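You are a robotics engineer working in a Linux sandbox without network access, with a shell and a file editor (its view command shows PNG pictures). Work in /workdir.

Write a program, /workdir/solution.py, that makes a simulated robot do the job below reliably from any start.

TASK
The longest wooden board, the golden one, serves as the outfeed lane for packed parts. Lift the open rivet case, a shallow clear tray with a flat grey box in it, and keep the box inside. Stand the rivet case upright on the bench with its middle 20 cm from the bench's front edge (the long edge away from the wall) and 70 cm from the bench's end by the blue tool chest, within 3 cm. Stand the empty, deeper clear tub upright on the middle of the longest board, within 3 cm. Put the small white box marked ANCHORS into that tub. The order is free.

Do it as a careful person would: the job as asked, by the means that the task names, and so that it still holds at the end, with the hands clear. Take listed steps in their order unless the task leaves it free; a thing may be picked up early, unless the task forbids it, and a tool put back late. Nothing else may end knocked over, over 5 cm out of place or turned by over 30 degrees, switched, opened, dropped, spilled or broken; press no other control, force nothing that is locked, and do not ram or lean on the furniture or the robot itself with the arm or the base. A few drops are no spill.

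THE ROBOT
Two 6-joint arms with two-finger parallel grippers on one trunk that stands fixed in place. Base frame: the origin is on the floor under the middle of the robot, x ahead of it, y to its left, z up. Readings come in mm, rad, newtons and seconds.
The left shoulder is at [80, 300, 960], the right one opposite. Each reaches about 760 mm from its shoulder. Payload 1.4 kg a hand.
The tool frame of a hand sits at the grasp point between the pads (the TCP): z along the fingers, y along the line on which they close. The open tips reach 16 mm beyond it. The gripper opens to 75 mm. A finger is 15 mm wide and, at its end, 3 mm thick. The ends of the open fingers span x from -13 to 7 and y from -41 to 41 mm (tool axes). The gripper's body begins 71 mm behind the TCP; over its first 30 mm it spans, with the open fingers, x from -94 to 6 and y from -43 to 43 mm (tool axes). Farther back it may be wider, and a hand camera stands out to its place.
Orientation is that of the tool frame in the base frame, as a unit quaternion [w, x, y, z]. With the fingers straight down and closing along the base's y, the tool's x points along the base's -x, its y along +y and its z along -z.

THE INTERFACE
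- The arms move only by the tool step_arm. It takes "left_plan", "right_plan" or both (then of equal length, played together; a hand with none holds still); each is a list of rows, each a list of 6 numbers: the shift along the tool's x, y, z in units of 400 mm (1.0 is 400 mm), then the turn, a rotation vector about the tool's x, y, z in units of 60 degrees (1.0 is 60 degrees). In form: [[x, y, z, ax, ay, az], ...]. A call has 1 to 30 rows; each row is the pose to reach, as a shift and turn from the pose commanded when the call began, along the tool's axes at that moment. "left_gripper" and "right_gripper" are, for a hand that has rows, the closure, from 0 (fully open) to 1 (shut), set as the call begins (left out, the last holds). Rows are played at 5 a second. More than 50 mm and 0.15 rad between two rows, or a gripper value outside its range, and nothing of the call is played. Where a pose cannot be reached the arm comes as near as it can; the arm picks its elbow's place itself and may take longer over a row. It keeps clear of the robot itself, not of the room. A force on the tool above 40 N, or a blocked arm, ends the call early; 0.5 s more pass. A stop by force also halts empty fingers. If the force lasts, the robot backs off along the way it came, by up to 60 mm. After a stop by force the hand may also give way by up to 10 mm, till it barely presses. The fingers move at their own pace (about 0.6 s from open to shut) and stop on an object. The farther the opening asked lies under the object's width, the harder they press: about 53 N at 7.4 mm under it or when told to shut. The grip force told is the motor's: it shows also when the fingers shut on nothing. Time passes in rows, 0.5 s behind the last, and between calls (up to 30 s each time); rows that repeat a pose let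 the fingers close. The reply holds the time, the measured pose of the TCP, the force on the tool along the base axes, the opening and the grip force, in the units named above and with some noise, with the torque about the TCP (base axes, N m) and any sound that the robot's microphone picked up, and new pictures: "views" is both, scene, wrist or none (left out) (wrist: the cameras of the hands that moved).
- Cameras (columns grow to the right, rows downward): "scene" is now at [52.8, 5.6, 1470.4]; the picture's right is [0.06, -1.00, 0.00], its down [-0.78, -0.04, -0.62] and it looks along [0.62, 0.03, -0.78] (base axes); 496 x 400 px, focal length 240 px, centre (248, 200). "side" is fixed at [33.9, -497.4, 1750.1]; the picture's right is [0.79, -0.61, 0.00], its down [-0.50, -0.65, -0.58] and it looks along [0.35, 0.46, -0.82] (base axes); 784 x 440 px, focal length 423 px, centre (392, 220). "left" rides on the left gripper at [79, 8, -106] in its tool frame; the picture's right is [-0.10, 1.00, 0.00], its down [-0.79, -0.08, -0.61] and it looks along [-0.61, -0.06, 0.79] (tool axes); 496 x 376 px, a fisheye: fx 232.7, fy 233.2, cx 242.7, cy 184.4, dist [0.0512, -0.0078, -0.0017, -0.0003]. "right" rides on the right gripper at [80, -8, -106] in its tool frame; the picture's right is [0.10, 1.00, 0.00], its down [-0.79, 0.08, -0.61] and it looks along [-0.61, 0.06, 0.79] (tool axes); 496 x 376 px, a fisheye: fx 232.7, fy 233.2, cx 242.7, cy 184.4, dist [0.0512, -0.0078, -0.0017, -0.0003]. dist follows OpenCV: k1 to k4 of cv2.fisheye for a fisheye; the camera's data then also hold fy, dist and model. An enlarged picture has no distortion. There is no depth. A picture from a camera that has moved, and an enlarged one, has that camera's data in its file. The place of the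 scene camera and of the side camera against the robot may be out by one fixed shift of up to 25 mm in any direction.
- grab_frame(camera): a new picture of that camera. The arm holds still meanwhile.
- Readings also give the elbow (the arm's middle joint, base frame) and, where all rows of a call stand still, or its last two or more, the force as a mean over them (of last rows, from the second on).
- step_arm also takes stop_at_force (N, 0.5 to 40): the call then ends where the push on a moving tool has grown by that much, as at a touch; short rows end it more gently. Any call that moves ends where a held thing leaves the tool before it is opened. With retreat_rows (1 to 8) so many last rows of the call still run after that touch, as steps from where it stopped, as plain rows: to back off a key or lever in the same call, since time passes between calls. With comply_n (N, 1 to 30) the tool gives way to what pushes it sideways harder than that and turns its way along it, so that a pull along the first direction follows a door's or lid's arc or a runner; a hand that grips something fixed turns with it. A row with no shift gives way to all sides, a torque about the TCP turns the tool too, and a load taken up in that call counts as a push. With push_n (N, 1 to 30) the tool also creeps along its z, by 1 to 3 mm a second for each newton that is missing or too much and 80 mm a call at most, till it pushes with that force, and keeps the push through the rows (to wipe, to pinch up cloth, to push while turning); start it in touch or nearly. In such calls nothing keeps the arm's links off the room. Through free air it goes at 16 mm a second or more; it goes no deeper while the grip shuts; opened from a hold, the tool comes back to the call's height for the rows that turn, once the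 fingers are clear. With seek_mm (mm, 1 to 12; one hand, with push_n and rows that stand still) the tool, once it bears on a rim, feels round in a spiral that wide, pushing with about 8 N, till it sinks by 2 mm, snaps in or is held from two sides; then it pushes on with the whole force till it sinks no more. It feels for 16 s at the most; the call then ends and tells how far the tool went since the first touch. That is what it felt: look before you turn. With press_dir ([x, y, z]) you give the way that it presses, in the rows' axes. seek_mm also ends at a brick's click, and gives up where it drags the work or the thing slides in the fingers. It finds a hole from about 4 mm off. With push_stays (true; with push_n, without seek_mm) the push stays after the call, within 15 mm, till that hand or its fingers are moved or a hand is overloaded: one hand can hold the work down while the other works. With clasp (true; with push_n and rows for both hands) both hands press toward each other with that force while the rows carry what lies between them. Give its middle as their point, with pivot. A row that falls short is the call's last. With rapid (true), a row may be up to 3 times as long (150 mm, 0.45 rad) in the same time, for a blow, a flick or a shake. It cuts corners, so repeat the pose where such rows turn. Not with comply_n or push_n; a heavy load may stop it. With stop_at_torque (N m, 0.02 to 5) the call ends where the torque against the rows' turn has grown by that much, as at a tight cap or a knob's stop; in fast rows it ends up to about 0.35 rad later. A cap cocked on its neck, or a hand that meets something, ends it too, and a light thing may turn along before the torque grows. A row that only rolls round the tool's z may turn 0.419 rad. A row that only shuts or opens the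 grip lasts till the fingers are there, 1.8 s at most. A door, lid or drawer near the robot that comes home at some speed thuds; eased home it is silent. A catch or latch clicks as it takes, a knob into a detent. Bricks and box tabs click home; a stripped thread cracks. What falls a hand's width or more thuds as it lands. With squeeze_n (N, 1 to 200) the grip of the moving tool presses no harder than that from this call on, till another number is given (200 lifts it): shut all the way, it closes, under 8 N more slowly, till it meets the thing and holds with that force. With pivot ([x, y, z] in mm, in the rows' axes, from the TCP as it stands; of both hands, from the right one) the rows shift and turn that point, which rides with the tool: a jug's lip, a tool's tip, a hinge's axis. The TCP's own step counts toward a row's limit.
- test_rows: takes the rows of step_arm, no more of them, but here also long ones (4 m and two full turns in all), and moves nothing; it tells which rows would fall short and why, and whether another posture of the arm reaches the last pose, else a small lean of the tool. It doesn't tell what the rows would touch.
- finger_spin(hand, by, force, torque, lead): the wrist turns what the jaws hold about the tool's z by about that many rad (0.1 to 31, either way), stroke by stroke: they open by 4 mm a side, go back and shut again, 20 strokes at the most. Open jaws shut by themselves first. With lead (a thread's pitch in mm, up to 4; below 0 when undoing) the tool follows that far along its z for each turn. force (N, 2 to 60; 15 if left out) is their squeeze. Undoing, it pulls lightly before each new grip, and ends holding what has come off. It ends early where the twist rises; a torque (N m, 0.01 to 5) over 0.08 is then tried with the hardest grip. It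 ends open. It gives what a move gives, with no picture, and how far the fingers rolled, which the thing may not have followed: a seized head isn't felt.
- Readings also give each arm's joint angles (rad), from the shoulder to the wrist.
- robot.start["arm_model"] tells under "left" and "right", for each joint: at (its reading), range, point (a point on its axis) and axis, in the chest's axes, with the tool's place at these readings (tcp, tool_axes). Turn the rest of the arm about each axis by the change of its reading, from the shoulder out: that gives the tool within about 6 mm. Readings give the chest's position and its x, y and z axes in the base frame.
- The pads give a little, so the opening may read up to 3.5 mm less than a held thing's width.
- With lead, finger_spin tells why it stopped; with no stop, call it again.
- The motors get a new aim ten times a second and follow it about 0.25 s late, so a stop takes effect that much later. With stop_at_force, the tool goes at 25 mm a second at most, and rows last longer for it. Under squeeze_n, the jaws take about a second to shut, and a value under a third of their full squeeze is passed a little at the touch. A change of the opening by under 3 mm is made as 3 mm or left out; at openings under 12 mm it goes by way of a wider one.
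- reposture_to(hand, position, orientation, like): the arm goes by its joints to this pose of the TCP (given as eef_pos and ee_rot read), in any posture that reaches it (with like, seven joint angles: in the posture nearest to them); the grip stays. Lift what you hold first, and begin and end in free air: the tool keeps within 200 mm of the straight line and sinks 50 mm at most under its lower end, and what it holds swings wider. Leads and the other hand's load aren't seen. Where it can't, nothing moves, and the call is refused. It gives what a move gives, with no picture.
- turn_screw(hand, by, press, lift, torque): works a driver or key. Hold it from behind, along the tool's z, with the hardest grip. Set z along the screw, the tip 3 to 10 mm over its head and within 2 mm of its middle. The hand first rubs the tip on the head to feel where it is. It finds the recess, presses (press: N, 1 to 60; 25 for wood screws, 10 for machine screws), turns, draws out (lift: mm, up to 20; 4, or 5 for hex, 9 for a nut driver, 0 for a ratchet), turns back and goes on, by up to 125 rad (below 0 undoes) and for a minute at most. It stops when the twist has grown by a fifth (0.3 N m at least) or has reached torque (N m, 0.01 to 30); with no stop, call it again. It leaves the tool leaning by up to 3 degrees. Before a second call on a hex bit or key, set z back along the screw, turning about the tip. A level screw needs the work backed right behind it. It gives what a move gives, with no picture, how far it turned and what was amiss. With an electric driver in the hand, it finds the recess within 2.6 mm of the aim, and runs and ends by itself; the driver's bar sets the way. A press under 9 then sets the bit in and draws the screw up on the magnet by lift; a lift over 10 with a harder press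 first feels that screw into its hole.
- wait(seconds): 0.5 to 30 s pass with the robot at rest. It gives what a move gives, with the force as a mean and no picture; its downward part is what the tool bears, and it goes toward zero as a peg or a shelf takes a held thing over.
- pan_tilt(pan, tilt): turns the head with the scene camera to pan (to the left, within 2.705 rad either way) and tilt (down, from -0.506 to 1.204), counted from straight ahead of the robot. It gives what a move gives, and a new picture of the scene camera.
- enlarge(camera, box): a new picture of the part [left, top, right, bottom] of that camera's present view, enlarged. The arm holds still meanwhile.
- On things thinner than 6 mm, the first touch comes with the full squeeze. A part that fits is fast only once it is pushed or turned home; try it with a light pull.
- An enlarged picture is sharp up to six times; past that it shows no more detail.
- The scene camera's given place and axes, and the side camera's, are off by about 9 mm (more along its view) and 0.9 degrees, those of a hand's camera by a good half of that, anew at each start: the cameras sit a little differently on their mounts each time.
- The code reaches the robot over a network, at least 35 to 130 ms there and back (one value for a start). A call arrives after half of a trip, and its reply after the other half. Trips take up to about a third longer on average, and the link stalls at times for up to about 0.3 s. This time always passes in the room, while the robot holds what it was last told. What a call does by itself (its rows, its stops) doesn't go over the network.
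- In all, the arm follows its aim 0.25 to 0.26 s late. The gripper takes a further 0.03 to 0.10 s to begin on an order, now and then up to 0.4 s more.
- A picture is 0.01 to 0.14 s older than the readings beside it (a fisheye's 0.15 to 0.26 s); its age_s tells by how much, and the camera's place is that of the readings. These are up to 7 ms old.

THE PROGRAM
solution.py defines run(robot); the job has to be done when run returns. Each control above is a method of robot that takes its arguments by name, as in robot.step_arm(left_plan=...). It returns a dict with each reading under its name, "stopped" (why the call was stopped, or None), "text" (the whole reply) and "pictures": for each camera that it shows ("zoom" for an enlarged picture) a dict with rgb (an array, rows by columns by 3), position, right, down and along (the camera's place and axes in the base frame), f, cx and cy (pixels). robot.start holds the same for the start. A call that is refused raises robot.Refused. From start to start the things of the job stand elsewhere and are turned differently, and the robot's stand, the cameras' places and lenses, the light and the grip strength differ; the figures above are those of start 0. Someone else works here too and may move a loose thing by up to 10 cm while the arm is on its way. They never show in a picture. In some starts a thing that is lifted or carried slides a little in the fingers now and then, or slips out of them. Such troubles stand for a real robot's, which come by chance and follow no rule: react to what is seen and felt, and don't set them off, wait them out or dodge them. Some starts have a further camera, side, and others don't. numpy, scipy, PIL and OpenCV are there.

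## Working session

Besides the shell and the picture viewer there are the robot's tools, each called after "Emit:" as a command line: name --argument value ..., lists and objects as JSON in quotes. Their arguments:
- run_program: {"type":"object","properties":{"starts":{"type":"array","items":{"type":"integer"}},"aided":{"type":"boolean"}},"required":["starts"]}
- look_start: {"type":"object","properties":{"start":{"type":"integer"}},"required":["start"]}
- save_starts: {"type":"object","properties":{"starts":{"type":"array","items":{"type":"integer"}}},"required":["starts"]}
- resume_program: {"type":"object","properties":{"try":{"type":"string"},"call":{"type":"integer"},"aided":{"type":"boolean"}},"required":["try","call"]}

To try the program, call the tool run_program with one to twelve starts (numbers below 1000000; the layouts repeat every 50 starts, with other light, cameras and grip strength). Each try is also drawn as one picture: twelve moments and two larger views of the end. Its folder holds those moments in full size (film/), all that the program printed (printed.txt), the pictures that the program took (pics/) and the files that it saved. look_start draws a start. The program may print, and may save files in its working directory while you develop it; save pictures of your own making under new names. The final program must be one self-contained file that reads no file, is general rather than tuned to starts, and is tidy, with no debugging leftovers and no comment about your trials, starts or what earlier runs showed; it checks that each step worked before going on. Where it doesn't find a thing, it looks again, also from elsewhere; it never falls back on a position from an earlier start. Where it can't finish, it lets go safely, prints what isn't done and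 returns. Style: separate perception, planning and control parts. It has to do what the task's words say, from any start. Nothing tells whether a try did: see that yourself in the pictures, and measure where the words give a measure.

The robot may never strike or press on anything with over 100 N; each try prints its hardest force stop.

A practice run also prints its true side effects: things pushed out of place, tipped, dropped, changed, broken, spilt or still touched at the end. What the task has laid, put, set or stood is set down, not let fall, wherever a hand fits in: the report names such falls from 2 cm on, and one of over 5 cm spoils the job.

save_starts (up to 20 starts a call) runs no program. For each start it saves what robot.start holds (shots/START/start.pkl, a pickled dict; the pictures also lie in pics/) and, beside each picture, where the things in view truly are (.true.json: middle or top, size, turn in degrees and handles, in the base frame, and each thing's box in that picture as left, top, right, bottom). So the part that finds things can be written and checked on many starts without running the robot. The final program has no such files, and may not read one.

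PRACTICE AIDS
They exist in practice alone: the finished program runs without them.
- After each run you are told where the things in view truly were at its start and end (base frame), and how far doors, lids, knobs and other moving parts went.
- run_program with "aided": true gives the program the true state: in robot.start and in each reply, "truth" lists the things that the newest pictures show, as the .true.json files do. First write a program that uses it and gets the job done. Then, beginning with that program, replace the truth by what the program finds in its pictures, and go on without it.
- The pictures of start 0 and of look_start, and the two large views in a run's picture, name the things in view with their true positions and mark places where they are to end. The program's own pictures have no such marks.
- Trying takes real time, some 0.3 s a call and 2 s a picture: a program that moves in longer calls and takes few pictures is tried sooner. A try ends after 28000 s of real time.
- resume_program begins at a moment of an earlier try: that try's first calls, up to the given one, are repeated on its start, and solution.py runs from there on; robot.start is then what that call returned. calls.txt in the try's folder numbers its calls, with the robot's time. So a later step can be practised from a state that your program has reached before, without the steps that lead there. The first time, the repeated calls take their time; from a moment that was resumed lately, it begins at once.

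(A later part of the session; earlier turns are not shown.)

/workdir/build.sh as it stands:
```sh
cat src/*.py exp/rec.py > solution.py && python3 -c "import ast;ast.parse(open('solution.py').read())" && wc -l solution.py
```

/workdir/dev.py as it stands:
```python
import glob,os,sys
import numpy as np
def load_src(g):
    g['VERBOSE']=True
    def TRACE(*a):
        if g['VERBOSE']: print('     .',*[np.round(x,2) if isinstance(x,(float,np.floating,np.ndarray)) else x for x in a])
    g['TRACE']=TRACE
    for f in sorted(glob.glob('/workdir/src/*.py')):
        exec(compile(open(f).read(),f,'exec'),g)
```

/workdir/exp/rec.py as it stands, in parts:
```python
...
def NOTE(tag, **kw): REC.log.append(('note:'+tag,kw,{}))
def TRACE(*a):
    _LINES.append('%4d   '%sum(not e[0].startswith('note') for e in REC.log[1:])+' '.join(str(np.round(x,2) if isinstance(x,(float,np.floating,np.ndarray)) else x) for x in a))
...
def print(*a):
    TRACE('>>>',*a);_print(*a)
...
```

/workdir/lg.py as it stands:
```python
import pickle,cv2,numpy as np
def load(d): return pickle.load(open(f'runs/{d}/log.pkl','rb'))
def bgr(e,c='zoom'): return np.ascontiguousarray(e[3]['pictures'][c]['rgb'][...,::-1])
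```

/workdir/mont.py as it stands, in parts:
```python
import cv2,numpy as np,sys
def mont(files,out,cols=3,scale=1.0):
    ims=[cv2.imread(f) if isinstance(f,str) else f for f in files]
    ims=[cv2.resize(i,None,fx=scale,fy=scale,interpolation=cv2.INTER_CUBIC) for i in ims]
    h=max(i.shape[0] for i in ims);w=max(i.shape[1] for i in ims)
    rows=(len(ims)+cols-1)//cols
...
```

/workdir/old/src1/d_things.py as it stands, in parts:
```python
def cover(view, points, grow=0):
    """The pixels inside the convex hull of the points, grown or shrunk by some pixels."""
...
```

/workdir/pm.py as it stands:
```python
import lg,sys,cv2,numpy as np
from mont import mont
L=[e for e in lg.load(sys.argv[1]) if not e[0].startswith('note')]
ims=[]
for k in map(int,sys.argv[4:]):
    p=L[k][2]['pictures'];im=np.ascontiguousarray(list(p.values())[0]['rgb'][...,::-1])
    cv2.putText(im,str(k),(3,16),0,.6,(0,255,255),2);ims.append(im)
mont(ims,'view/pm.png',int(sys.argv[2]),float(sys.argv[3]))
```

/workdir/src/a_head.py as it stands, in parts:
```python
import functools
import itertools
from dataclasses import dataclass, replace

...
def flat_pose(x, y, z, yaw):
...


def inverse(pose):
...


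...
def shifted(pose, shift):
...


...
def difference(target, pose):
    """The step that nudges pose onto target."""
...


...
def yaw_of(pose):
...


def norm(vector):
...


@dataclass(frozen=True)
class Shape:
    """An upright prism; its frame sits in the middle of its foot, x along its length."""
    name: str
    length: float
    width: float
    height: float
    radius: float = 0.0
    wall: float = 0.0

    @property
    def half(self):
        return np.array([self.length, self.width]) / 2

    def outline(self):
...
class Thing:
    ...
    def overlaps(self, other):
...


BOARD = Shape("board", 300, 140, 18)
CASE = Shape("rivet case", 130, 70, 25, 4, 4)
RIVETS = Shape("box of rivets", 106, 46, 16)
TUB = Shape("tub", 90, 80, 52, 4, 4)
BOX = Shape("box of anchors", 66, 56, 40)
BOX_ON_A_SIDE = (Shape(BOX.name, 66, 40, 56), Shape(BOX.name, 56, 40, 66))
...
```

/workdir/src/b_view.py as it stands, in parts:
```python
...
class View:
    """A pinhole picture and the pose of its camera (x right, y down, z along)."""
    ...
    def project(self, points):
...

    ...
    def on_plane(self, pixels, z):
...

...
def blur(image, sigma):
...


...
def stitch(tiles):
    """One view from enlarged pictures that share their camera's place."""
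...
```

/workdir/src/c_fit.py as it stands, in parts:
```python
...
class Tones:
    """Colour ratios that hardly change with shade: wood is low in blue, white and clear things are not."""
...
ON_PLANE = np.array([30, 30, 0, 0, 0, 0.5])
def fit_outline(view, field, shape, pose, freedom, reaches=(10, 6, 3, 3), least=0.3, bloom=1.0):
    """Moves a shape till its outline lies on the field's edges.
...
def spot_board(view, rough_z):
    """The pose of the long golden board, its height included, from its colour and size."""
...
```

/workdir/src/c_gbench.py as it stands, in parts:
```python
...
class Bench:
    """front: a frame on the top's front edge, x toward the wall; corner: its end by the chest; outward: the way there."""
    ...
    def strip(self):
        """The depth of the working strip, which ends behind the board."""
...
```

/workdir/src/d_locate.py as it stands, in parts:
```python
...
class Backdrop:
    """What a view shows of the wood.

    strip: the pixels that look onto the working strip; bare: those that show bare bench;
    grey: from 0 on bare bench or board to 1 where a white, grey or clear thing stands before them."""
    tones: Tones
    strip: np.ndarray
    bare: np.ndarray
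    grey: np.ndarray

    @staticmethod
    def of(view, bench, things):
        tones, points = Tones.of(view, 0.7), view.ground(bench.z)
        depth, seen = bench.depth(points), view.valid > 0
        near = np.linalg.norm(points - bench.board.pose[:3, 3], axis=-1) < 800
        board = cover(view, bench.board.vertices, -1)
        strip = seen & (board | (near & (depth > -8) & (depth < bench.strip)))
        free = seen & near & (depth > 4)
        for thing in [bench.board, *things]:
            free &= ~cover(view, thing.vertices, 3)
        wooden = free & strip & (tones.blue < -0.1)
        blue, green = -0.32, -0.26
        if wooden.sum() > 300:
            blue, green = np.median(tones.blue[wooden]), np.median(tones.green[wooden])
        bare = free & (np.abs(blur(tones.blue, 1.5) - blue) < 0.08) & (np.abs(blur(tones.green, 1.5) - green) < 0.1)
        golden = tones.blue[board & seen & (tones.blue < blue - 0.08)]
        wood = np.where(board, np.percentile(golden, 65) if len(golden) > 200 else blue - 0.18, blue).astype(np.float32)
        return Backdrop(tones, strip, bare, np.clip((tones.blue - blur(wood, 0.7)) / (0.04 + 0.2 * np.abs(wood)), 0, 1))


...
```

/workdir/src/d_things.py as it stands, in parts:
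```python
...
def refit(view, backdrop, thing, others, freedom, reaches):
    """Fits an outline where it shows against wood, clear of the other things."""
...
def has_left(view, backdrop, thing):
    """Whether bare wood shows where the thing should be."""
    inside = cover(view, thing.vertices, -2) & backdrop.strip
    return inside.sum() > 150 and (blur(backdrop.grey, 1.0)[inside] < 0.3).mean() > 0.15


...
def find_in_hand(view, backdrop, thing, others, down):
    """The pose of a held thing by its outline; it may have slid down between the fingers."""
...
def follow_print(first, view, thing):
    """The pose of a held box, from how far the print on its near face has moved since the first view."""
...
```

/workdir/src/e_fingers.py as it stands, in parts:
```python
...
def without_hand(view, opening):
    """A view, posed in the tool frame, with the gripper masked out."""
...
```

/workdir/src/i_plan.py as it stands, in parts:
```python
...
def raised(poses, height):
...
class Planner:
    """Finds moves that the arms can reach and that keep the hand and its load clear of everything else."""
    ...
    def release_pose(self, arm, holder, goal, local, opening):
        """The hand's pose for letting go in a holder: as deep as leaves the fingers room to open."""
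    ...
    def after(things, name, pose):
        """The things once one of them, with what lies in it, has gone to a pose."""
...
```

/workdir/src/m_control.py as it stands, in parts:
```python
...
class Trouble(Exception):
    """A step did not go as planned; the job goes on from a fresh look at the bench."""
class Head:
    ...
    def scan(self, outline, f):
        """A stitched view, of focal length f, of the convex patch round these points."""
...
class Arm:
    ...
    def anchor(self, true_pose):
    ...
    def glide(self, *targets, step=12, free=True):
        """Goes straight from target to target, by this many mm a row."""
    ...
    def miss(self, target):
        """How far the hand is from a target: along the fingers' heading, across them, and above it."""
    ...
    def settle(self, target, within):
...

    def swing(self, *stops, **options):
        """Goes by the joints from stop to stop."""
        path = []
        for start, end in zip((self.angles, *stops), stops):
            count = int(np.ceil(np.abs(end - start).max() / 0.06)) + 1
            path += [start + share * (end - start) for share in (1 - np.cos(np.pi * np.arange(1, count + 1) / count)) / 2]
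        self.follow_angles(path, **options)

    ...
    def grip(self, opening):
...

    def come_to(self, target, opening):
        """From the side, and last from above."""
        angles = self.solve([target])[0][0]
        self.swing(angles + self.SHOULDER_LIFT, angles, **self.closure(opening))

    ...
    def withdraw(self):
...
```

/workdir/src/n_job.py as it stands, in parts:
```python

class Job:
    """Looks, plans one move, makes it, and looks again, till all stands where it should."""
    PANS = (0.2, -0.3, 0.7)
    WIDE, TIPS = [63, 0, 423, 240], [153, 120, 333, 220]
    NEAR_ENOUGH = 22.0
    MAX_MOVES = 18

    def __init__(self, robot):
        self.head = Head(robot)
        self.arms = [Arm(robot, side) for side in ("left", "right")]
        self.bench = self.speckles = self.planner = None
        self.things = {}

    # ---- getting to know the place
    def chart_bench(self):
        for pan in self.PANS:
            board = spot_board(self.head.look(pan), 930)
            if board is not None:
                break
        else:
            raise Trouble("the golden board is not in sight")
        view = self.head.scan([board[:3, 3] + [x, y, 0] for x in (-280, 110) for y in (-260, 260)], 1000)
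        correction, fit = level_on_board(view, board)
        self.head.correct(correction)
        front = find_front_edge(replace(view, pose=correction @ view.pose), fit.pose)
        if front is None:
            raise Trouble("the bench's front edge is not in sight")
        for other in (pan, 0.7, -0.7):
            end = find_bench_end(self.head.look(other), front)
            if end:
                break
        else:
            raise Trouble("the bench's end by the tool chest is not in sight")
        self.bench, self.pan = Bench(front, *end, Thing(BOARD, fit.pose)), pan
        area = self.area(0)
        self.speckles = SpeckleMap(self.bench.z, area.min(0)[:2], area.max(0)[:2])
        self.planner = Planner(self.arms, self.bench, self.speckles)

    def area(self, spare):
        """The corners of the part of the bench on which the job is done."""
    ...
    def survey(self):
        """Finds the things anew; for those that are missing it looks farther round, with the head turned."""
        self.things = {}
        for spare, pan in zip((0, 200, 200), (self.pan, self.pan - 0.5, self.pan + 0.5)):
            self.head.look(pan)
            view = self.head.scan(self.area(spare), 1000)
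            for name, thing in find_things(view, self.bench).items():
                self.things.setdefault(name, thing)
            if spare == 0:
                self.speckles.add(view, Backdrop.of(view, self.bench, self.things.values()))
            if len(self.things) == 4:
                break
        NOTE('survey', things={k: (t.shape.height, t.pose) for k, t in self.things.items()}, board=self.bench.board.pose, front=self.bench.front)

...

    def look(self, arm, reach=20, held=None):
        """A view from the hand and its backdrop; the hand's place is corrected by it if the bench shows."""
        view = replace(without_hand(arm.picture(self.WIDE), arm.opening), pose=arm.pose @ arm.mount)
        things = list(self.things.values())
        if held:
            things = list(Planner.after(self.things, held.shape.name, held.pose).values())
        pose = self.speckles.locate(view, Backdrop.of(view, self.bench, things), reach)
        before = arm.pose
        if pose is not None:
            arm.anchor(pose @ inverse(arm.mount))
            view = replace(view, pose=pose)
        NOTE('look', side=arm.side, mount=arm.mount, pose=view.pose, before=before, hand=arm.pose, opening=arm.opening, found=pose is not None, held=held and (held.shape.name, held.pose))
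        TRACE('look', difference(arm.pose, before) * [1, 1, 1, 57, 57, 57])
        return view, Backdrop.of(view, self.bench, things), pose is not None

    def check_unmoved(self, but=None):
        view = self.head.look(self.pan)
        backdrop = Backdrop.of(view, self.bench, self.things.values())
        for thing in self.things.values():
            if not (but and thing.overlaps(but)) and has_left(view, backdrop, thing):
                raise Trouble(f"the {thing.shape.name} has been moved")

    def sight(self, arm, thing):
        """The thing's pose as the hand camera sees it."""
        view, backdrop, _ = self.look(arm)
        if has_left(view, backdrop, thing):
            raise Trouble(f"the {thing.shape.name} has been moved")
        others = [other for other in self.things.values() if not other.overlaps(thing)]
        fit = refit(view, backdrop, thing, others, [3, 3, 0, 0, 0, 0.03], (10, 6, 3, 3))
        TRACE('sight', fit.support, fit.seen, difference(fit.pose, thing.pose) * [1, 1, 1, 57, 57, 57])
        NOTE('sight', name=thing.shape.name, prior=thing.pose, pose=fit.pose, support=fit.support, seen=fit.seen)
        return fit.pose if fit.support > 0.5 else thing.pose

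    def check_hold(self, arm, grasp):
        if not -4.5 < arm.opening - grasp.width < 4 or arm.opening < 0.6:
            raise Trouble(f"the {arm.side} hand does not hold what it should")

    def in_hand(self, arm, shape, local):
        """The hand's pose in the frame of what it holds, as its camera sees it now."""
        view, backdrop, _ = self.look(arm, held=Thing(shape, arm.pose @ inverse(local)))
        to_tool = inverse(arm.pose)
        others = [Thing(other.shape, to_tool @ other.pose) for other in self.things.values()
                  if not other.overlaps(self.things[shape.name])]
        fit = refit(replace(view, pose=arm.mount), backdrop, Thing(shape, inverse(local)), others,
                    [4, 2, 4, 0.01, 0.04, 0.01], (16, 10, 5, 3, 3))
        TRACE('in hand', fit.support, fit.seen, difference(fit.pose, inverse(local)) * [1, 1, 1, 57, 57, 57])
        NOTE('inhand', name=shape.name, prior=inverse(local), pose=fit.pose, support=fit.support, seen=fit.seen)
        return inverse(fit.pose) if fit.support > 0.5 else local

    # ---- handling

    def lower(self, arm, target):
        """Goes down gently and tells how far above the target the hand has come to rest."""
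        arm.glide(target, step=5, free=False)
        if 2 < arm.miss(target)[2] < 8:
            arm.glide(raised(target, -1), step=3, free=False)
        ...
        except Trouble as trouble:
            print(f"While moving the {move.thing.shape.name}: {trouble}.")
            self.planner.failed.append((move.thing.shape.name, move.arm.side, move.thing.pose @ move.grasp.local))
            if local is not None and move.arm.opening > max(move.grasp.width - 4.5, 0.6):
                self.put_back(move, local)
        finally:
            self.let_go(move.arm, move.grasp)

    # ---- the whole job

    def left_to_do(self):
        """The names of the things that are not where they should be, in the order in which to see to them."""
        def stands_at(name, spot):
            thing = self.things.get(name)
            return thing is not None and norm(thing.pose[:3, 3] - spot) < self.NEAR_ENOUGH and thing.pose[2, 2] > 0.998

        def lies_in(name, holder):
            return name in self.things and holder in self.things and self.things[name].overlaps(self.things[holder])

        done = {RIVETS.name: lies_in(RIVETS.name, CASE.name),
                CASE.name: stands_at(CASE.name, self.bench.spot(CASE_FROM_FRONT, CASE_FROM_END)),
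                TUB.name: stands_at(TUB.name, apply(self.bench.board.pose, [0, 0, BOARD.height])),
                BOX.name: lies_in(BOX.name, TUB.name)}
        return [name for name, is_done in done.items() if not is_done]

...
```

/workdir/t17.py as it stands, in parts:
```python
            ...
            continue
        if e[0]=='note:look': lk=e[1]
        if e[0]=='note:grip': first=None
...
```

View /workdir/view/pm.png

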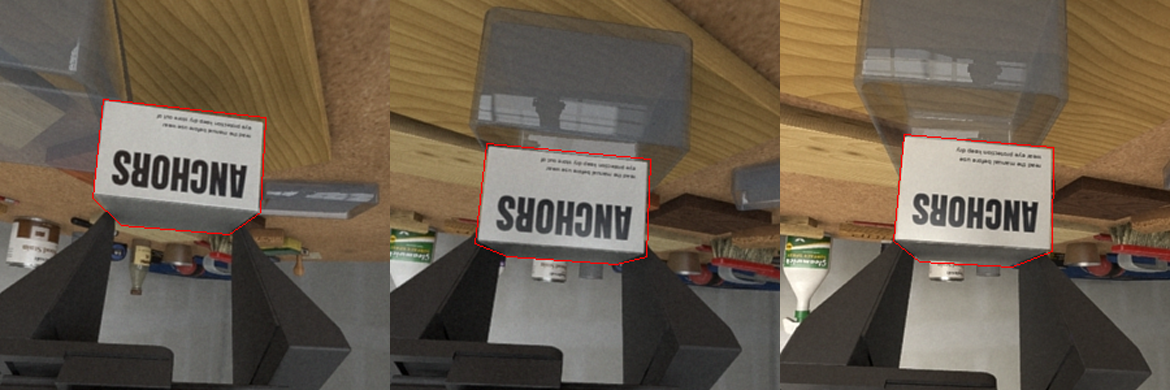

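```bash
cd /workdir && python3 - <<'EOF'
p='src/n_job.py';s=open(p).read()
a=s.index('    def check_unmoved(');b=s.index('    # ---- the whole job')
new='''    def check_unmoved(self, but=None):
        """Makes sure by the head camera that all is still where the last survey found it."""
        view = self.head.look(self.pan)
        backdrop = Backdrop.of(view, self.bench, self.things.values())
        for thing in (self.bench.board, *self.things.values()):
            if not (thing in but if but else False) and has_left(view, backdrop, thing):
                raise Trouble(f"the {thing.shape.name} has been moved")

    def sight(self, arm, thing, held=None):
        """The thing's pose as the hand camera sees it; where too little bench shows, the hand is placed by the thing."""
        view, backdrop, located = self.look(arm, held=held)
        others = [other for other in self.with_held(held) if not other.overlaps(thing)]
        fit = refit(view, backdrop, thing, others + [held] * bool(held), [4, 4, 0 if located else 4, 0, 0, 0.03], (12, 7, 3, 3))
        TRACE('sight', fit.support, fit.seen, difference(fit.pose, thing.pose) * [1, 1, 1, 57, 57, 57])
        NOTE('sight', name=thing.shape.name, prior=thing.pose, pose=fit.pose, support=fit.support, seen=fit.seen)
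        pose = fit.pose if fit.support > 0.5 else thing.pose
        if has_left(view, backdrop, Thing(thing.shape, pose)):
            raise Trouble(f"the {thing.shape.name} has been moved")
        if located:
            return pose
        arm.anchor(thing.pose @ inverse(pose) @ arm.pose)
        return thing.pose

    def check_hold(self, hold):
        """Makes sure that the thing is in the hand, and notes how it sits there now."""
        arm, shape = hold.move.arm, hold.move.thing.shape
        if not arm.holds(hold.move.grasp.width):
            raise Trouble(f"the {arm.side} hand does not hold what it should")
        view, backdrop, _ = self.look(arm, held=hold.thing)
        to_tool = inverse(arm.pose)
        view, expected = replace(view, pose=arm.mount), Thing(shape, inverse(hold.local))
        if hold.first_sight:
            pose = follow_print(hold.first_sight[0], view, hold.first_sight[1])
        else:
            others = [Thing(other.shape, to_tool @ other.pose) for other in self.with_held(hold.thing)
                      if not other.overlaps(hold.thing)]
            pose = find_in_hand(view, backdrop, expected, others, -to_tool[:3, 2])
        TRACE('in hand', pose is not None and np.r_[arm.pose[:3, :3] @ difference(pose, expected.pose)[:3], difference(pose, expected.pose)[3:] * 57])
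        NOTE('inhand', name=shape.name, prior=expected.pose, pose=pose, hand=arm.pose)
        hold.local = hold.local if pose is None else inverse(pose)
        if shape.name == BOX.name and not hold.first_sight:
            hold.first_sight = view, Thing(shape, inverse(hold.local))

    # ---- handling

    def take(self, move):
        """Closes the hand on the thing."""
        arm, grasp, thing = move.arm, move.grasp, move.thing
        arm.come_to(raised(thing.pose @ grasp.local, grasp.entry) @ Planner.HOVER, grasp.opening)
        self.check_unmoved()
        pose = self.sight(arm, thing)
        side_play = np.clip((grasp.opening - grasp.width) / 6 - 0.2, 0.6, 2.0)
        for _ in range(3):
            arm.glide(raised(pose @ grasp.local, grasp.entry))
            self.check_unmoved()
            pose = self.sight(arm, Thing(thing.shape, pose))
            arm.settle(raised(pose @ grasp.local, grasp.entry), (3, side_play, 5))
            TRACE('settled', arm.miss(raised(pose @ grasp.local, grasp.entry)))
            if arm.lower(pose @ grasp.local) < 6:
                arm.grip(0)
                TRACE('grip', arm.opening, arm.miss(pose @ grasp.local))
                NOTE('grip')
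                local, across = inverse(pose) @ arm.pose, grasp.local[:3, 1]
                return Hold(move, shifted(local, across * (across @ (grasp.local[:3, 3] - local[:3, 3]))))
        raise Trouble(f"the fingers do not get down round the {thing.shape.name}")

    def carry(self, hold):
        """Takes the thing to above its goal in short stretches, with a look after each."""
        move = hold.move
        self.check_hold(hold)
        move.arm.glide(move.path[0] @ hold.local, step=6)
        move.arm.settle(move.path[0] @ hold.local, (8, 8, 5))
        stops = [0, *range(len(move.path) - 1, 1, -self.STRETCH)[::-1], len(move.path) - 1]
        for start, end in zip(stops, stops[1:]):
            self.check_hold(hold)
            self.check_unmoved(but=move.thing)
            if end > start:
                move.arm.glide(*(pose @ hold.local for pose in move.path[start:end + 1]), step=20)

    def set_down(self, hold):
        arm, goal = hold.move.arm, hold.move.goal
        arm.settle(hold.move.path[-1] @ hold.local, (4, 4, 12))
        if arm.lower(raised(goal, -2) @ hold.local) > 12:
            raise Trouble(f"the {hold.thing.shape.name} does not go down at its place")

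    def put_into(self, hold, holder):
        """Lowers the thing into a holder, opens a little, and feels that the rising fingers are free of both."""
        arm, grasp = hold.move.arm, hold.move.grasp
        higher = 0
        for _ in range(4):
            seen = Thing(holder.shape, self.sight(arm, holder, hold.thing))
            motion = seen.pose @ inverse(holder.pose)
            above = motion @ hold.move.path[-1] @ hold.local
            arm.settle(above, (2, 1.5, 8))
            TRACE('settled', arm.miss(above))
            release = self.planner.release_pose(arm, seen, motion @ hold.move.goal, hold.local, grasp.release)
            if arm.lower(raised(release, higher)) < 8:
                arm.grip(grasp.release)
                NOTE('released')
                TRACE('released', arm.opening, hold.thing.pose[2, 3] - holder.pose[2, 3] - 4)
                arm.lift(20)
                arm.grip(grasp.width - 14)
                if not arm.holds(grasp.width):
                    return
                hold.first_sight, higher = None, higher + 4
            arm.glide(above, step=6)
            self.check_hold(hold)
        raise Trouble(f"the {hold.thing.shape.name} does not go into the {holder.shape.name}")

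    def put_back(self, hold):
        arm, path = hold.move.arm, hold.move.path
        here = int(np.argmin([norm((pose - hold.thing.pose)[:2, 3]) for pose in path]))
        arm.glide(*(pose @ hold.local for pose in path[here::-1]), step=15)
        arm.lower(hold.move.thing.pose @ hold.local)

    def let_go(self, arm, grasp):
        """Opens the hand if it holds something, and takes it up and away."""
        if arm.holds(grasp.width):
            arm.grip(grasp.release)
        NOTE('released')
        arm.sag = np.zeros(6)
        with suppress(Trouble):
            arm.lift(grasp.entry)
        with suppress(Trouble):
            arm.glide(arm.pose @ Planner.HOVER, step=15)
        arm.withdraw()

    def make(self, move):
        hold = None
        holders = [other for other in self.things.values()
                   if other.overlaps(Thing(move.thing.shape, move.goal)) and not other.overlaps(move.thing)]
        try:
            hold = self.take(move)
            self.carry(hold)
            self.put_into(hold, holders[0]) if holders else self.set_down(hold)
        except Trouble as trouble:
            print(f"While moving the {move.thing.shape.name}: {trouble}.")
            self.planner.failed.append((move.thing.shape.name, move.arm.side, move.thing.pose @ move.grasp.local))
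            if hold and move.arm.holds(move.grasp.width):
                with suppress(Trouble):
                    self.put_back(hold)
        self.let_go(move.arm, move.grasp)

'''
s=s[:a]+new+s[b:]
s=s.replace("if not (thing in but if but else False) and has_left","if (thing is self.bench.board or not (but and thing.overlaps(but))) and has_left")
s=s.replace('''        things = list(self.things.values())
        if held:
            things = list(Planner.after(self.things, held.shape.name, held.pose).values())
''','''        things = self.with_held(held)
''')
s=s.replace('''    def look(self, arm, reach=20, held=None):''','''    def with_held(self, held):
        """All things, with the one in the hand where it is now."""
        return list((Planner.after(self.things, held.shape.name, held.pose) if held else self.things).values())

    def look(self, arm, reach=20, held=None):''')
s=s.replace('''    NEAR_ENOUGH = 22.0
''','''    STRETCH = 5
''')
s=s.replace("def stands_at(name, spot):","def stands_at(name, spot, within):").replace("< self.NEAR_ENOUGH","< within")
s=s.replace("CASE_FROM_END)),\n                TUB","CASE_FROM_END), 22),\n                TUB").replace("[0, 0, BOARD.height])),\n                BOX","[0, 0, BOARD.height]), 27),\n                BOX")
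s=s.replace('''            view = self.head.scan(self.area(spare), 1000)
''','''            view = self.head.scan(self.area(spare), 1000)
            if spare == 0:
                self.bench.board.pose = refind_board(view, self.head.look(pan), self.bench.board.pose)
''')
s=s.replace('''class Job:
''','''@dataclass
class Hold:
    """A move under way: the hand's pose in the frame of what it holds, and for a printed box the first view of it."""
    move: Move
    local: np.ndarray
    first_sight: tuple = None

    @property
    def thing(self):
        return Thing(self.move.thing.shape, self.move.arm.pose @ inverse(self.local))


class Job:
''')
s=s.replace('''            self.head.look(pan)
            view = self.head.scan(self.area(spare), 1000)
            if spare == 0:
                self.bench.board.pose = refind_board(view, self.head.look(pan), self.bench.board.pose)
''','''            overview = self.head.look(pan)
            view = self.head.scan(self.area(spare), 1000)
            if spare == 0:
                self.bench.board.pose = refind_board(overview, view, self.bench.board.pose)
''')
open(p,'w').write(s)

p='src/m_control.py';s=open(p).read()
s=s.replace('''    def swing(self, *stops''','''    def lower(self, target):
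        """Goes down gently, the last of the way in small steps; tells how far above the target the hand has stopped."""
        for aim in (3, 0, -2):
            self.glide(raised(target, aim), step=5, free=False)
            if not 2.5 < self.miss(target)[2] < 12:
                break
        TRACE('lower', aim, self.miss(target))
        return self.miss(target)[2]

    def lift(self, height):
        target = raised(self.pose, height)
        self.glide(target, step=6)
        self.settle(target, (8, 8, 5))

    def swing(self, *stops''')
s=s.replace('''    def come_to(self''','''    def holds(self, width):
        return max(width - 4.5, 0.6) < self.opening < width + 4 and self.reply[self.side + "_grasp_force"] > 10

    def come_to(self''')
open(p,'w').write(s)

p='src/a_head.py';s=open(p).read()
s=s.replace("from dataclasses","from contextlib import suppress\nfrom dataclasses").replace("import functools\n","")
open(p,'w').write(s)

p='src/c_fit.py';s=open(p).read()
s+='''

def refind_board(overview, view, last):
    """The board's pose in a sharp view: near where it was last, or else wherever the overview shows it."""
    def fit_from(pose):
        return fit_outline(view, -Tones.of(view).blue, BOARD, pose, ON_PLANE, (16, 10, 5, 3, 3), 0.07, 0)

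    fit = fit_from(last)
    spotted = spot_board(overview, last[2, 3] + 10) if fit.support < 0.7 else None
    if spotted is not None:
        middle = overview.on_plane(overview.project(spotted[:3, 3]), last[2, 3])
        fit = max(fit, fit_from(flat_pose(*middle, yaw_of(spotted))), key=lambda each: each.support)
    TRACE('board', fit.support, difference(fit.pose, last))
    return fit.pose if fit.support > 0.45 else last
'''
open(p,'w').write(s)

p='src/d_things.py';s=open(p).read()
s=s.replace('''    """Whether bare wood shows where the thing should be."""
    inside = cover(view, thing.vertices, -2) & backdrop.strip
    return inside.sum() > 150 and (blur(backdrop.grey, 1.0)[inside] < 0.3).mean() > 0.15
''','''    """Whether what should be under the thing shows in its place."""
    inside = cover(view, thing.vertices, -2) & backdrop.strip
    under = backdrop.benchlike if thing.shape is BOARD else blur(backdrop.grey, 1.0) < 0.3
    if inside.sum() > 150 and under[inside].mean() > 0.05: TRACE('left?', thing.shape.name, under[inside].mean())
    return inside.sum() > 150 and under[inside].mean() > 0.15
''')
open(p,'w').write(s)

p='src/d_locate.py';s=open(p).read()
s=s.replace("strip: the pixels that look onto the working strip; bare: those that show bare bench;","strip: the pixels that look onto the working strip; benchlike: those of the bench's colour; bare: of these,\n    the ones clear of all known things;")
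s=s.replace("    strip: np.ndarray\n","    strip: np.ndarray\n    benchlike: np.ndarray\n")
s=s.replace("bare = free & (np.abs(blur(tones.blue, 1.5) - blue) < 0.08)","benchlike = (np.abs(blur(tones.blue, 1.5) - blue) < 0.08)")
s=s.replace("        return Backdrop(tones, strip, bare, np.clip((tones.blue - blur(wood, 0.7)) / (0.04 + 0.2 * np.abs(wood)), 0, 1))","        grey = np.clip((tones.blue - blur(wood, 0.7)) / (0.04 + 0.2 * np.abs(wood)), 0, 1)\n        return Backdrop(tones, strip, benchlike, benchlike & free, grey)")
open(p,'w').write(s)
EOF
bash build.sh
```

```text
1747 solution.py
```

Emit:
run_program --starts '[0,15]' --aided true

```text
start 0: the program ran to its end; ended at 250 s after 147 calls; force stops 0; side effects: none; picture: runs/007_start0/film.png
truly, at the start (base frame, mm): rivet case middle [540.0, 10.0, 950.0], turned -90.0 degrees; bench wing top top [820.0, 280.0, 920.0], turned -90.0 degrees; wall anchor tub middle [406.0, -133.0, 946.0], turned -94.0 degrees; oak sign board middle [540.0, -30.0, 929.0], turned -90.0 degrees; box of anchors middle [391.0, 193.0, 940.0], turned -55.0 degrees; box of rivets middle [540.0, 10.0, 950.0], turned -90.0 degrees; walnut blank middle [690.0, 245.0, 929.0], turned -84.0 degrees; sanding block middle [685.0, 405.0, 935.0], turned -18.0 degrees; sponge middle [675.0, 515.0, 936.0]
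truly, at the end (base frame, mm): rivet case middle [535.0, 211.0, 932.0], turned -121.0 degrees; bench wing top top [820.0, 280.0, 920.0], turned -90.0 degrees; wall anchor tub middle [543.0, -29.0, 964.0], turned -50.0 degrees; oak sign board middle [540.0, -30.0, 929.0], turned -90.0 degrees; box of anchors middle [414.0, -435.0, 953.0], turned 94.0 degrees
riv l t45 w70 c1.3 [516.0, 209.0]
tub r t45 w4 c2.8 [521.0, -31.0]
box r t51 w66 c2.2 [524.0, -30.0]
While moving the box of anchors: the right arm stopped: stopped in row 10 (right hand): the held thing left the tool; the commanded pose is now the measured one.
box r t51 w66 c3.2 [524.0, -30.0]
While moving the box of anchors: the right hand does not hold what it should.
Stopped: the right arm stopped: stopped in row 26 (right hand): the held thing left the tool; the commanded pose is now the measured one.
Not in place: box of anchors.

start 15: the program ran to its end; ended at 708 s after 398 calls; force stops 0; side effects: none; picture: runs/007_start15/film.png
truly, at the start (base frame, mm): rivet case middle [590.0, -140.0, 950.0], turned -90.0 degrees; bench wing top top [870.0, 130.0, 920.0], turned -90.0 degrees; wall anchor tub middle [446.0, -227.0, 946.0], turned -155.0 degrees; oak sign board middle [590.0, -180.0, 929.0], turned -90.0 degrees; box of anchors middle [421.0, 24.0, 940.0], turned 81.0 degrees; box of rivets middle [590.0, -140.0, 950.0], turned -90.0 degrees; sponge middle [725.0, 365.0, 936.0]; sanding block middle [735.0, 255.0, 935.0], turned -18.0 degrees; rubber stamp middle [700.0, 475.0, 959.0], turned -78.0 degrees
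truly, at the end (base frame, mm): rivet case middle [584.0, 63.0, 932.0], turned -100.0 degrees; bench wing top top [870.0, 130.0, 920.0], turned -90.0 degrees; wall anchor tub middle [591.0, -183.0, 964.0], turned -161.0 degrees; oak sign board middle [590.0, -180.0, 929.0], turned -90.0 degrees; box of anchors middle [589.0, -185.0, 962.0], turned 19.0 degrees
riv r t45 w70 c5.0 [578.0, 74.0]
While moving the rivet case: the board has been moved.
riv r t45 w70 c6.0 [578.0, 74.0]
While moving the rivet case: the board has been moved.
riv r t45 w70 c7.0 [578.0, 74.0]
While moving the rivet case: the board has been moved.
riv r t45 w70 c8.0 [578.0, 74.0]
While moving the rivet case: the board has been moved.
riv r t45 w70 c9.0 [578.0, 74.0]
While moving the rivet case: the board has been moved.
riv r t45 w70 c10.0 [578.0, 74.0]
While moving the rivet case: the board has been moved.
riv r t45 w70 c11.0 [578.0, 74.0]
While moving the rivet case: the board has been moved.
riv r t45 w70 c12.0 [578.0, 74.0]
While moving the rivet case: the board has been moved.
riv r t45 w70 c13.0 [578.0, 74.0]
While moving the rivet case: the board has been moved.
riv r t45 w70 c14.0 [578.0, 74.0]
While moving the rivet case: the board has been moved.
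box l t21 w66 c12.7 [457.0, 213.0]
riv r t33 w70 c6.7 [489.0, 53.0]
While moving the rivet case: the board has been moved.
riv r t33 w70 c7.7 [489.0, 53.0]
While moving the rivet case: the board has been moved.
riv r t33 w70 c8.7 [489.0, 53.0]
While moving the rivet case: the board has been moved.
riv r t57 w70 c8.6 [490.0, 93.0]
riv l t39 w70 c0.9 [585.0, 74.0]
tub r t42 w4 c2.6 [589.0, -168.0]
box r t60 w56 c2.4 [590.0, -170.0]
All is in place.
```

```bash
cd /workdir && python3 tl.py 007_start0 | tail -28; awk '$1>=88' runs/007_start0/trace.txt | grep -v locate | cut -c1-150; grep 'left?' runs/007_start15/trace.txt | head -20 | tr '\n' ';'; tail -40 runs/007_start15/trace.txt | grep -v locate
```

```text
45 step_arm t=76 box of rivets [537.0, 132.0, 959.0, -107.0, 2.0]
48 step_arm t=80 rivet case [531.0, 214.0, 947.0, -120.0, 2.0]
48 step_arm t=80 box of rivets [530.0, 213.0, 946.0, -120.0, 2.0]
51 step_arm t=83 rivet case [533.0, 211.0, 934.0, -120.0, 1.0]
51 step_arm t=83 box of rivets [532.0, 210.0, 934.0, -120.0, 1.0]
53 step_arm t=86 box of rivets [535.0, 210.0, 933.0, -120.0, 1.0]
   54 note:released
   MOVE tub right
   75 note:grip
77 step_arm t=130 wall anchor tub [405.0, -132.0, 990.0, -94.0, 1.0]
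80 step_arm t=134 wall anchor tub [475.0, -82.0, 990.0, -72.0, 2.0]
83 step_arm t=139 wall anchor tub [543.0, -29.0, 989.0, -50.0, 2.0]
86 step_arm t=142 wall anchor tub [540.0, -30.0, 964.0, -50.0, 0.0]
88 step_arm t=145 wall anchor tub [543.0, -29.0, 965.0, -50.0, 2.0]
   89 note:released
   MOVE box of anchors right
   111 note:grip
113 step_arm t=188 box of anchors [389.0, 189.0, 945.0, -55.0, 1.0]
115 step_arm t=191 box of anchors [391.0, 191.0, 948.0, -55.0, 1.0]
118 step_arm t=196 box of anchors [435.0, 135.0, 949.0, -55.0, 17.0]
   118 note:released
   MOVE box of anchors right
   143 note:grip
   143 note:released
144 step_arm t=241 box of anchors [432.0, 134.0, 969.0, -54.0, 17.0]
145 step_arm t=242 box of anchors [433.0, 135.0, 972.0, -54.0, 17.0]
146 step_arm t=244 box of anchors [410.0, 100.0, 1000.0, -53.0, 17.0]
147 step_arm t=250 box of anchors [414.0, -435.0, 953.0, 94.0, 90.0]
  88   lower -2 [ 2.91 -0.61  3.62]
 100   board 0.79 [-0.01  0.05  0.    0.    0.    0.  ]
 100   thing tub 52 1.0 0.06
 100   thing box of anchors 40 1.0 0.61
 100   thing rivet case 25 0.98 0.26
 100   content box of rivets 0.33 0.34
 100   lid 0.98 [-1.99 -1.27  0.    0.    0.   -0.  ]
 100   >>> box r t51 w66 c2.2 [524.0, -30.0]
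 103   left? board 0.09
 104   look [-3.07  1.68  0.03  1.58 -0.1   0.33]
 104   sight 0.98 0.79 [ 0.24  0.4   0.    0.    0.   -0.06]
 106   left? board 0.09
 107   look [-1.12  0.52  0.23 -0.03 -0.    0.1 ]
 107   sight 0.98 0.8 [ 0.04 -0.05  0.    0.    0.    0.04]
 108   settled [-0.69 -0.66 -3.92]
 110   lower 0 [-1.94  0.2  -1.92]
 111   grip 65.5 [-1.89  0.29 -2.13]
 112   look [ 0.8  -0.27  0.17  0.02 -0.01 -0.08]
 112   outline [0.98 0.57] [0.97 0.57] [0.49 0.65]
 112   in hand [-1.68 -0.94 -0.18 -0.01  0.69 -0.27]
 116   look [ 0.44 -0.07 -1.34 -0.29  0.1   0.02]
 116   print 0.99 0.02 0.0
 116   in hand [ 0.33  0.24  0.56 -0.   -1.14 -0.  ]
 117   left? board 0.09
 118   >>> While moving the box of anchors: the right arm stopped: stopped in row 10 (right hand): the held thing left the tool; the commanded pose is
 129   board 0.77 [0.07 0.03 0.   0.   0.   0.  ]
 129   thing rivet case 25 1.0 0.25
 129   thing tub 52 1.0 0.06
 129   thing box of anchors 40 0.64 0.61
 129   content box of rivets 0.33 0.32
 129   lid 1.0 [-1.98 -1.41  0.    0.    0.   -0.  ]
 129   >>> box r t51 w66 c3.2 [524.0, -30.0]
 133   look [ 3.03  0.05  1.28 -0.68 -0.26 -0.37]
 133   sight 0.61 0.71 [ 1.8  10.34  0.    0.    0.   11.88]
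 136   look [ 2.41  1.44 -1.19 -0.85 -0.07  0.11]
 136   sight 0.54 0.75 [ 0.3  -2.96  0.    0.    0.    0.84]
 139   settled [-2.16  0.38 -2.92]
 142   lower -2 [4.83 1.17 4.82]
 143   grip 73.4 [4.82 0.81 4.84]
 143   >>> While moving the box of anchors: the right hand does not hold what it should.
 147   >>> Stopped: the right arm stopped: stopped in row 26 (right hand): the held thing left the tool; the commanded pose is now the measured one.
 147   >>> Not in place: box of anchors.
  30   left? board 0.18;  44   left? board 0.18;  58   left? board 0.18;  72   left? board 0.18;  86   left? board 0.18; 100   left? board 0.18; 114   left? board 0.18; 128   left? board 0.18; 142   left? board 0.18; 156   left? board 0.18; 170   left? board 0.12; 173   left? board 0.12; 180   left? board 0.12; 183   left? board 0.09; 186   left? board 0.09; 204   left? board 0.18; 217   left? board 0.18; 230   left? board 0.17; 243   left? board 0.13; 246   left? board 0.14; 370   look [-0.5  -0.56  2.41  0.11 -0.11 -0.07]
 370   print 0.74 0.02 0.0
 370   in hand [-0. -0. -0.  0.  0.  0.]
 371   left? board 0.06
 373   look [-0.98 -1.36  1.69  0.14  0.02  0.07]
 373   print 0.7 0.02 0.0
 373   in hand [-0. -0. -0.  0.  0.  0.]
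 374   left? board 0.05
 376   look [0. 0. 0. 0. 0. 0.]
 376   print 0.43 -0.12 13.0
 376   in hand False
 377   left? board 0.11
 379   look [0. 0. 0. 0. 0. 0.]
 379   print 0.24 0.16 -20.0
 379   in hand False
 380   left? board 0.11
 381   look [0. 0. 0. 0. 0. 0.]
 381   sight 0.0 0.6 [-2.94 -0.68  2.42  0.    0.    0.47]
 382   settled [-0.12  0.61 -0.31]
 383   lower 3 [-1.32  1.12  1.87]
 384   released 59.3 20.21
 398   board 0.85 [-0.04 -0.    0.    0.    0.   -0.  ]
 398   thing tub 52 1.0 0.34
 398   thing rivet case 25 0.98 0.21
 398   content box of anchors 0.3 0.51
 398   lid 1.0 [-3.56 -1.65  0.    0.    0.   -0.01]
 398   content box of rivets 0.33 0.3
 398   lid 0.95 [-1.66  0.56  0.    0.    0.    0.  ]
 398   >>> All is in place.
```

```bash
cd /workdir && awk '$1>=362 && $1<=384' runs/007_start15/calls.txt | grep -v step_arm | tr '\n' ';'; python3 pm.py 007_start15 3 0.85 367 370 373 376 379 30
```

```text
364 660.0 s enlarge;365 661.6 s pan_tilt;367 663.7 s enlarge;368 665.4 s pan_tilt;370 668.0 s enlarge;371 669.6 s pan_tilt;373 672.0 s enlarge;374 673.7 s pan_tilt;376 676.6 s enlarge;377 678.4 s pan_tilt;379 680.8 s enlarge;380 682.3 s pan_tilt;381 682.5 s enlarge;
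```

View /workdir/view/pm.png

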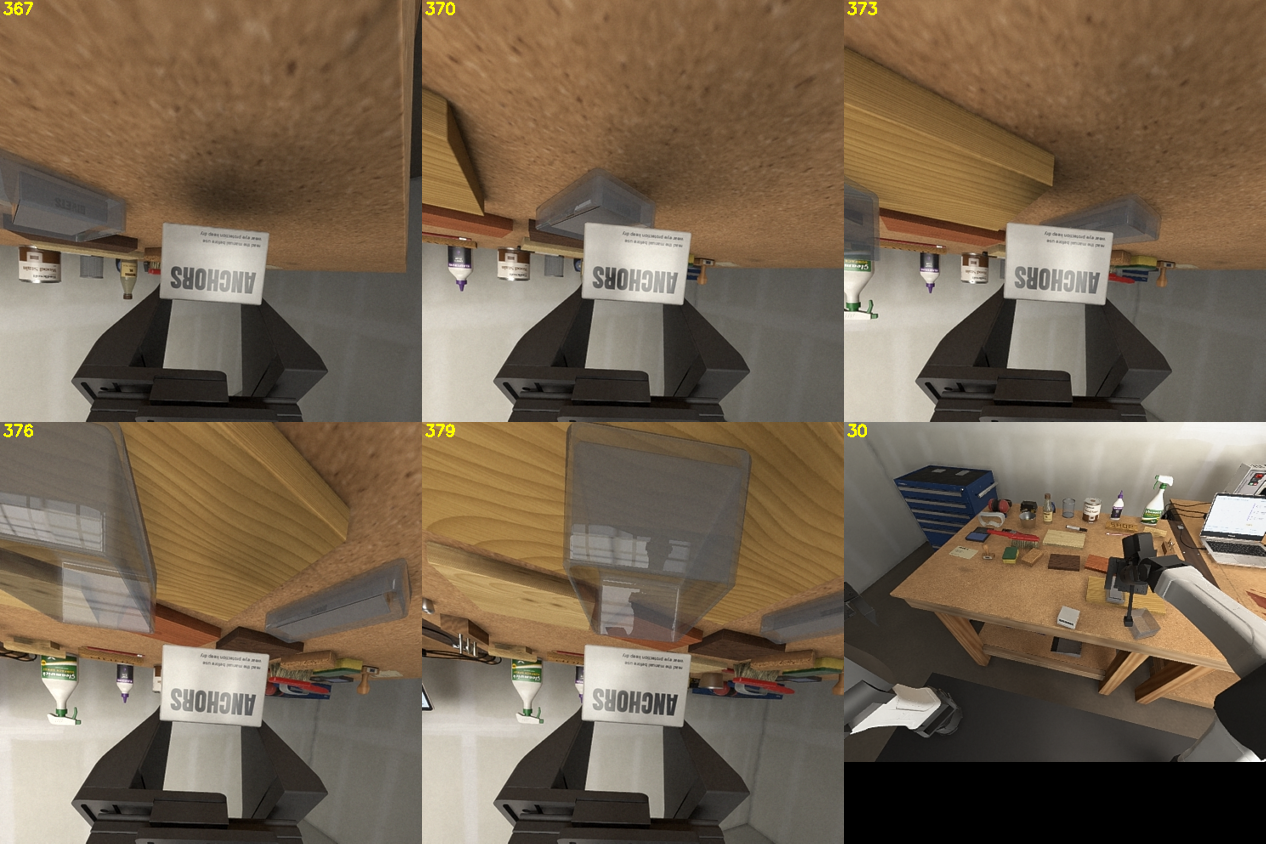

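```bash
cd /workdir && cat > rp.py <<'EOF'
"""replay helper: yields state at each note"""
import dev,lg,sys,time
from mont import mont
dev.load_src(globals())
np.set_printoptions(precision=2,suppress=True,linewidth=250,sign=' ')
SH={s.name:s for s in (CASE,TUB,BOX,RIVETS)}
def shape_of(name,h):
    return SH[name] if SH[name].height==h else [s for s in BOX_ON_A_SIDE if s.height==h][0]
class S: pass
def walk(run):
    L=lg.load(run);st=S();st.n=0;st.truth={};st.tiles=[];st.things={};st.bench=None
    for e in L[0:]:
        st.e=e;st.tag=e[0]
        if not e[0].startswith('note'):
            st.n+=e[0]!='start'
            for t in e[2].get('truth') or []: st.truth[t['name']]=t
            if e[0]=='enlarge':
                st.pic=e[2]['pictures']['zoom']
                if e[1]['camera']=='scene': st.tiles.append(st.pic)
            if e[0]=='pan_tilt': st.scene=e[2]['pictures']['scene'];st.tiles=[]
        elif e[0]=='note:survey':
            k=e[1];st.things={n:Thing(shape_of(n,h),p) for n,(h,p) in k['things'].items()}
            st.bench=Bench(k['front'],None,None,Thing(BOARD,k['board']));st.hmount=k.get('mount',np.eye(4))
        elif e[0]=='note:look':
            k=st.lk=e[1]
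            st.view=replace(without_hand(replace(View.of(st.pic),pose=k['mount']),k['opening']),pose=k['pose'])
            st.held=k['held'] and Thing(st.things[k['held'][0]].shape,k['held'][1])
            st.all=list((Planner.after(st.things,st.held.shape.name,st.held.pose) if st.held else st.things).values())
        yield st
def headview(st,pic=None):
    v=View.of(pic or st.scene);return replace(v,pose=v.pose@st.hmount)
def scanview(st): return stitch([headview(st,p) for p in st.tiles])
def bgr(v): return np.ascontiguousarray(v.rgb[...,::-1]).copy()
def gray(f): return cv2.cvtColor(np.clip(f*255,0,255).astype(np.uint8),cv2.COLOR_GRAY2BGR)
def draw(im,v,t,c=(0,0,255)):
    cv2.polylines(im,[cv2.convexHull(np.rint(v.project(t.vertices)).astype(np.int32))],True,c,1);return im
EOF
sed -i "s/board=self.bench.board.pose, front=self.bench.front)/board=self.bench.board.pose, front=self.bench.front, mount=self.head.mount)/" src/n_job.py
cat > t18.py <<'EOF'
from rp import *
for st in walk('007_start15'):
    if st.tag=='note:look' and st.n==381:
        b=Backdrop.of(st.view,st.bench,st.all);t=st.things[TUB.name]
        valid=b.strip.copy()
        for o in st.all:
            if o is not t: valid&=~cover(st.view,o.vertices,2)
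        print(b.tones.blue[20,50],b.tones.blue[80,300],b.tones.blue[100,450],b.bare.sum())
        mont([draw(bgr(st.view),st.view,t),draw(gray(b.grey),st.view,t),gray(valid*1.)],'view/pm.png',3,0.8)
EOF
python3 t18.py
```

```text
-0.56721735 -0.08192825 -0.5306263 22155
```

View /workdir/view/pm.png

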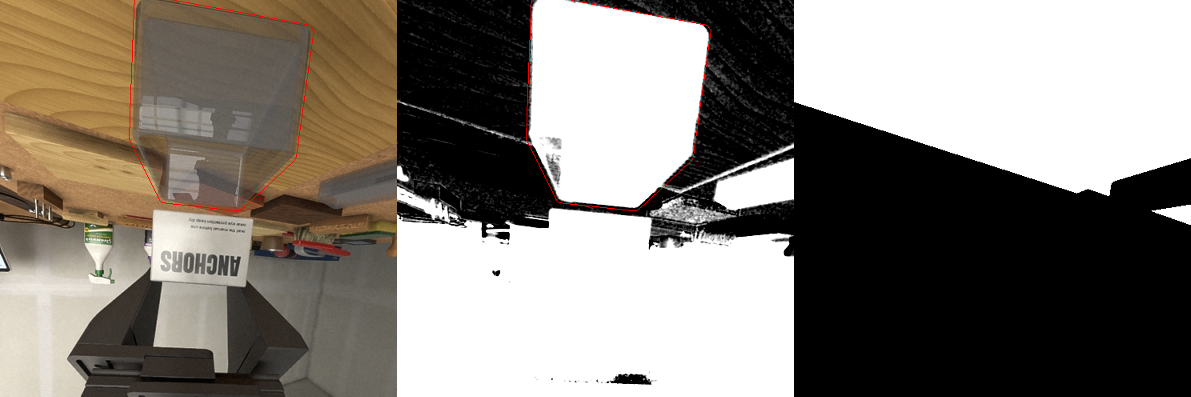

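```bash
cd /workdir && cat > t18.py <<'EOF'
from rp import *
for st in walk('007_start15'):
    if st.tag=='note:look' and st.n==381:
        b=Backdrop.of(st.view,st.bench,st.all);t=st.things[TUB.name]
        others=[o for o in st.all if not o.overlaps(t)]+[st.held]
        ims=[]
        for r in ((12,),(12,7),(12,7,3),(12,7,3,3)):
            f=refit(st.view,b,t,others,[4,4,4,0,0,0.03],r);print(f.support,f.seen,difference(f.pose,t.pose))
            ims.append(draw(gray(b.grey*0.6),st.view,Thing(TUB,f.pose))[:300,120:450])
        mont(ims,'view/pm.png',4,1.0);print(st.view.f)
EOF
python3 t18.py
```

```text
0.9545454545454546 0.6363636363636364 [ 0.35  0.69 -1.    0.    0.    0.01]
0.9545454545454546 0.6395939086294417 [-2.94 -0.68  2.42  0.    0.    0.01]
0.0 0.6 [-2.94 -0.68  2.42  0.    0.    0.01]
0.0 0.6 [-2.94 -0.68  2.42  0.    0.    0.01]
199.3
```

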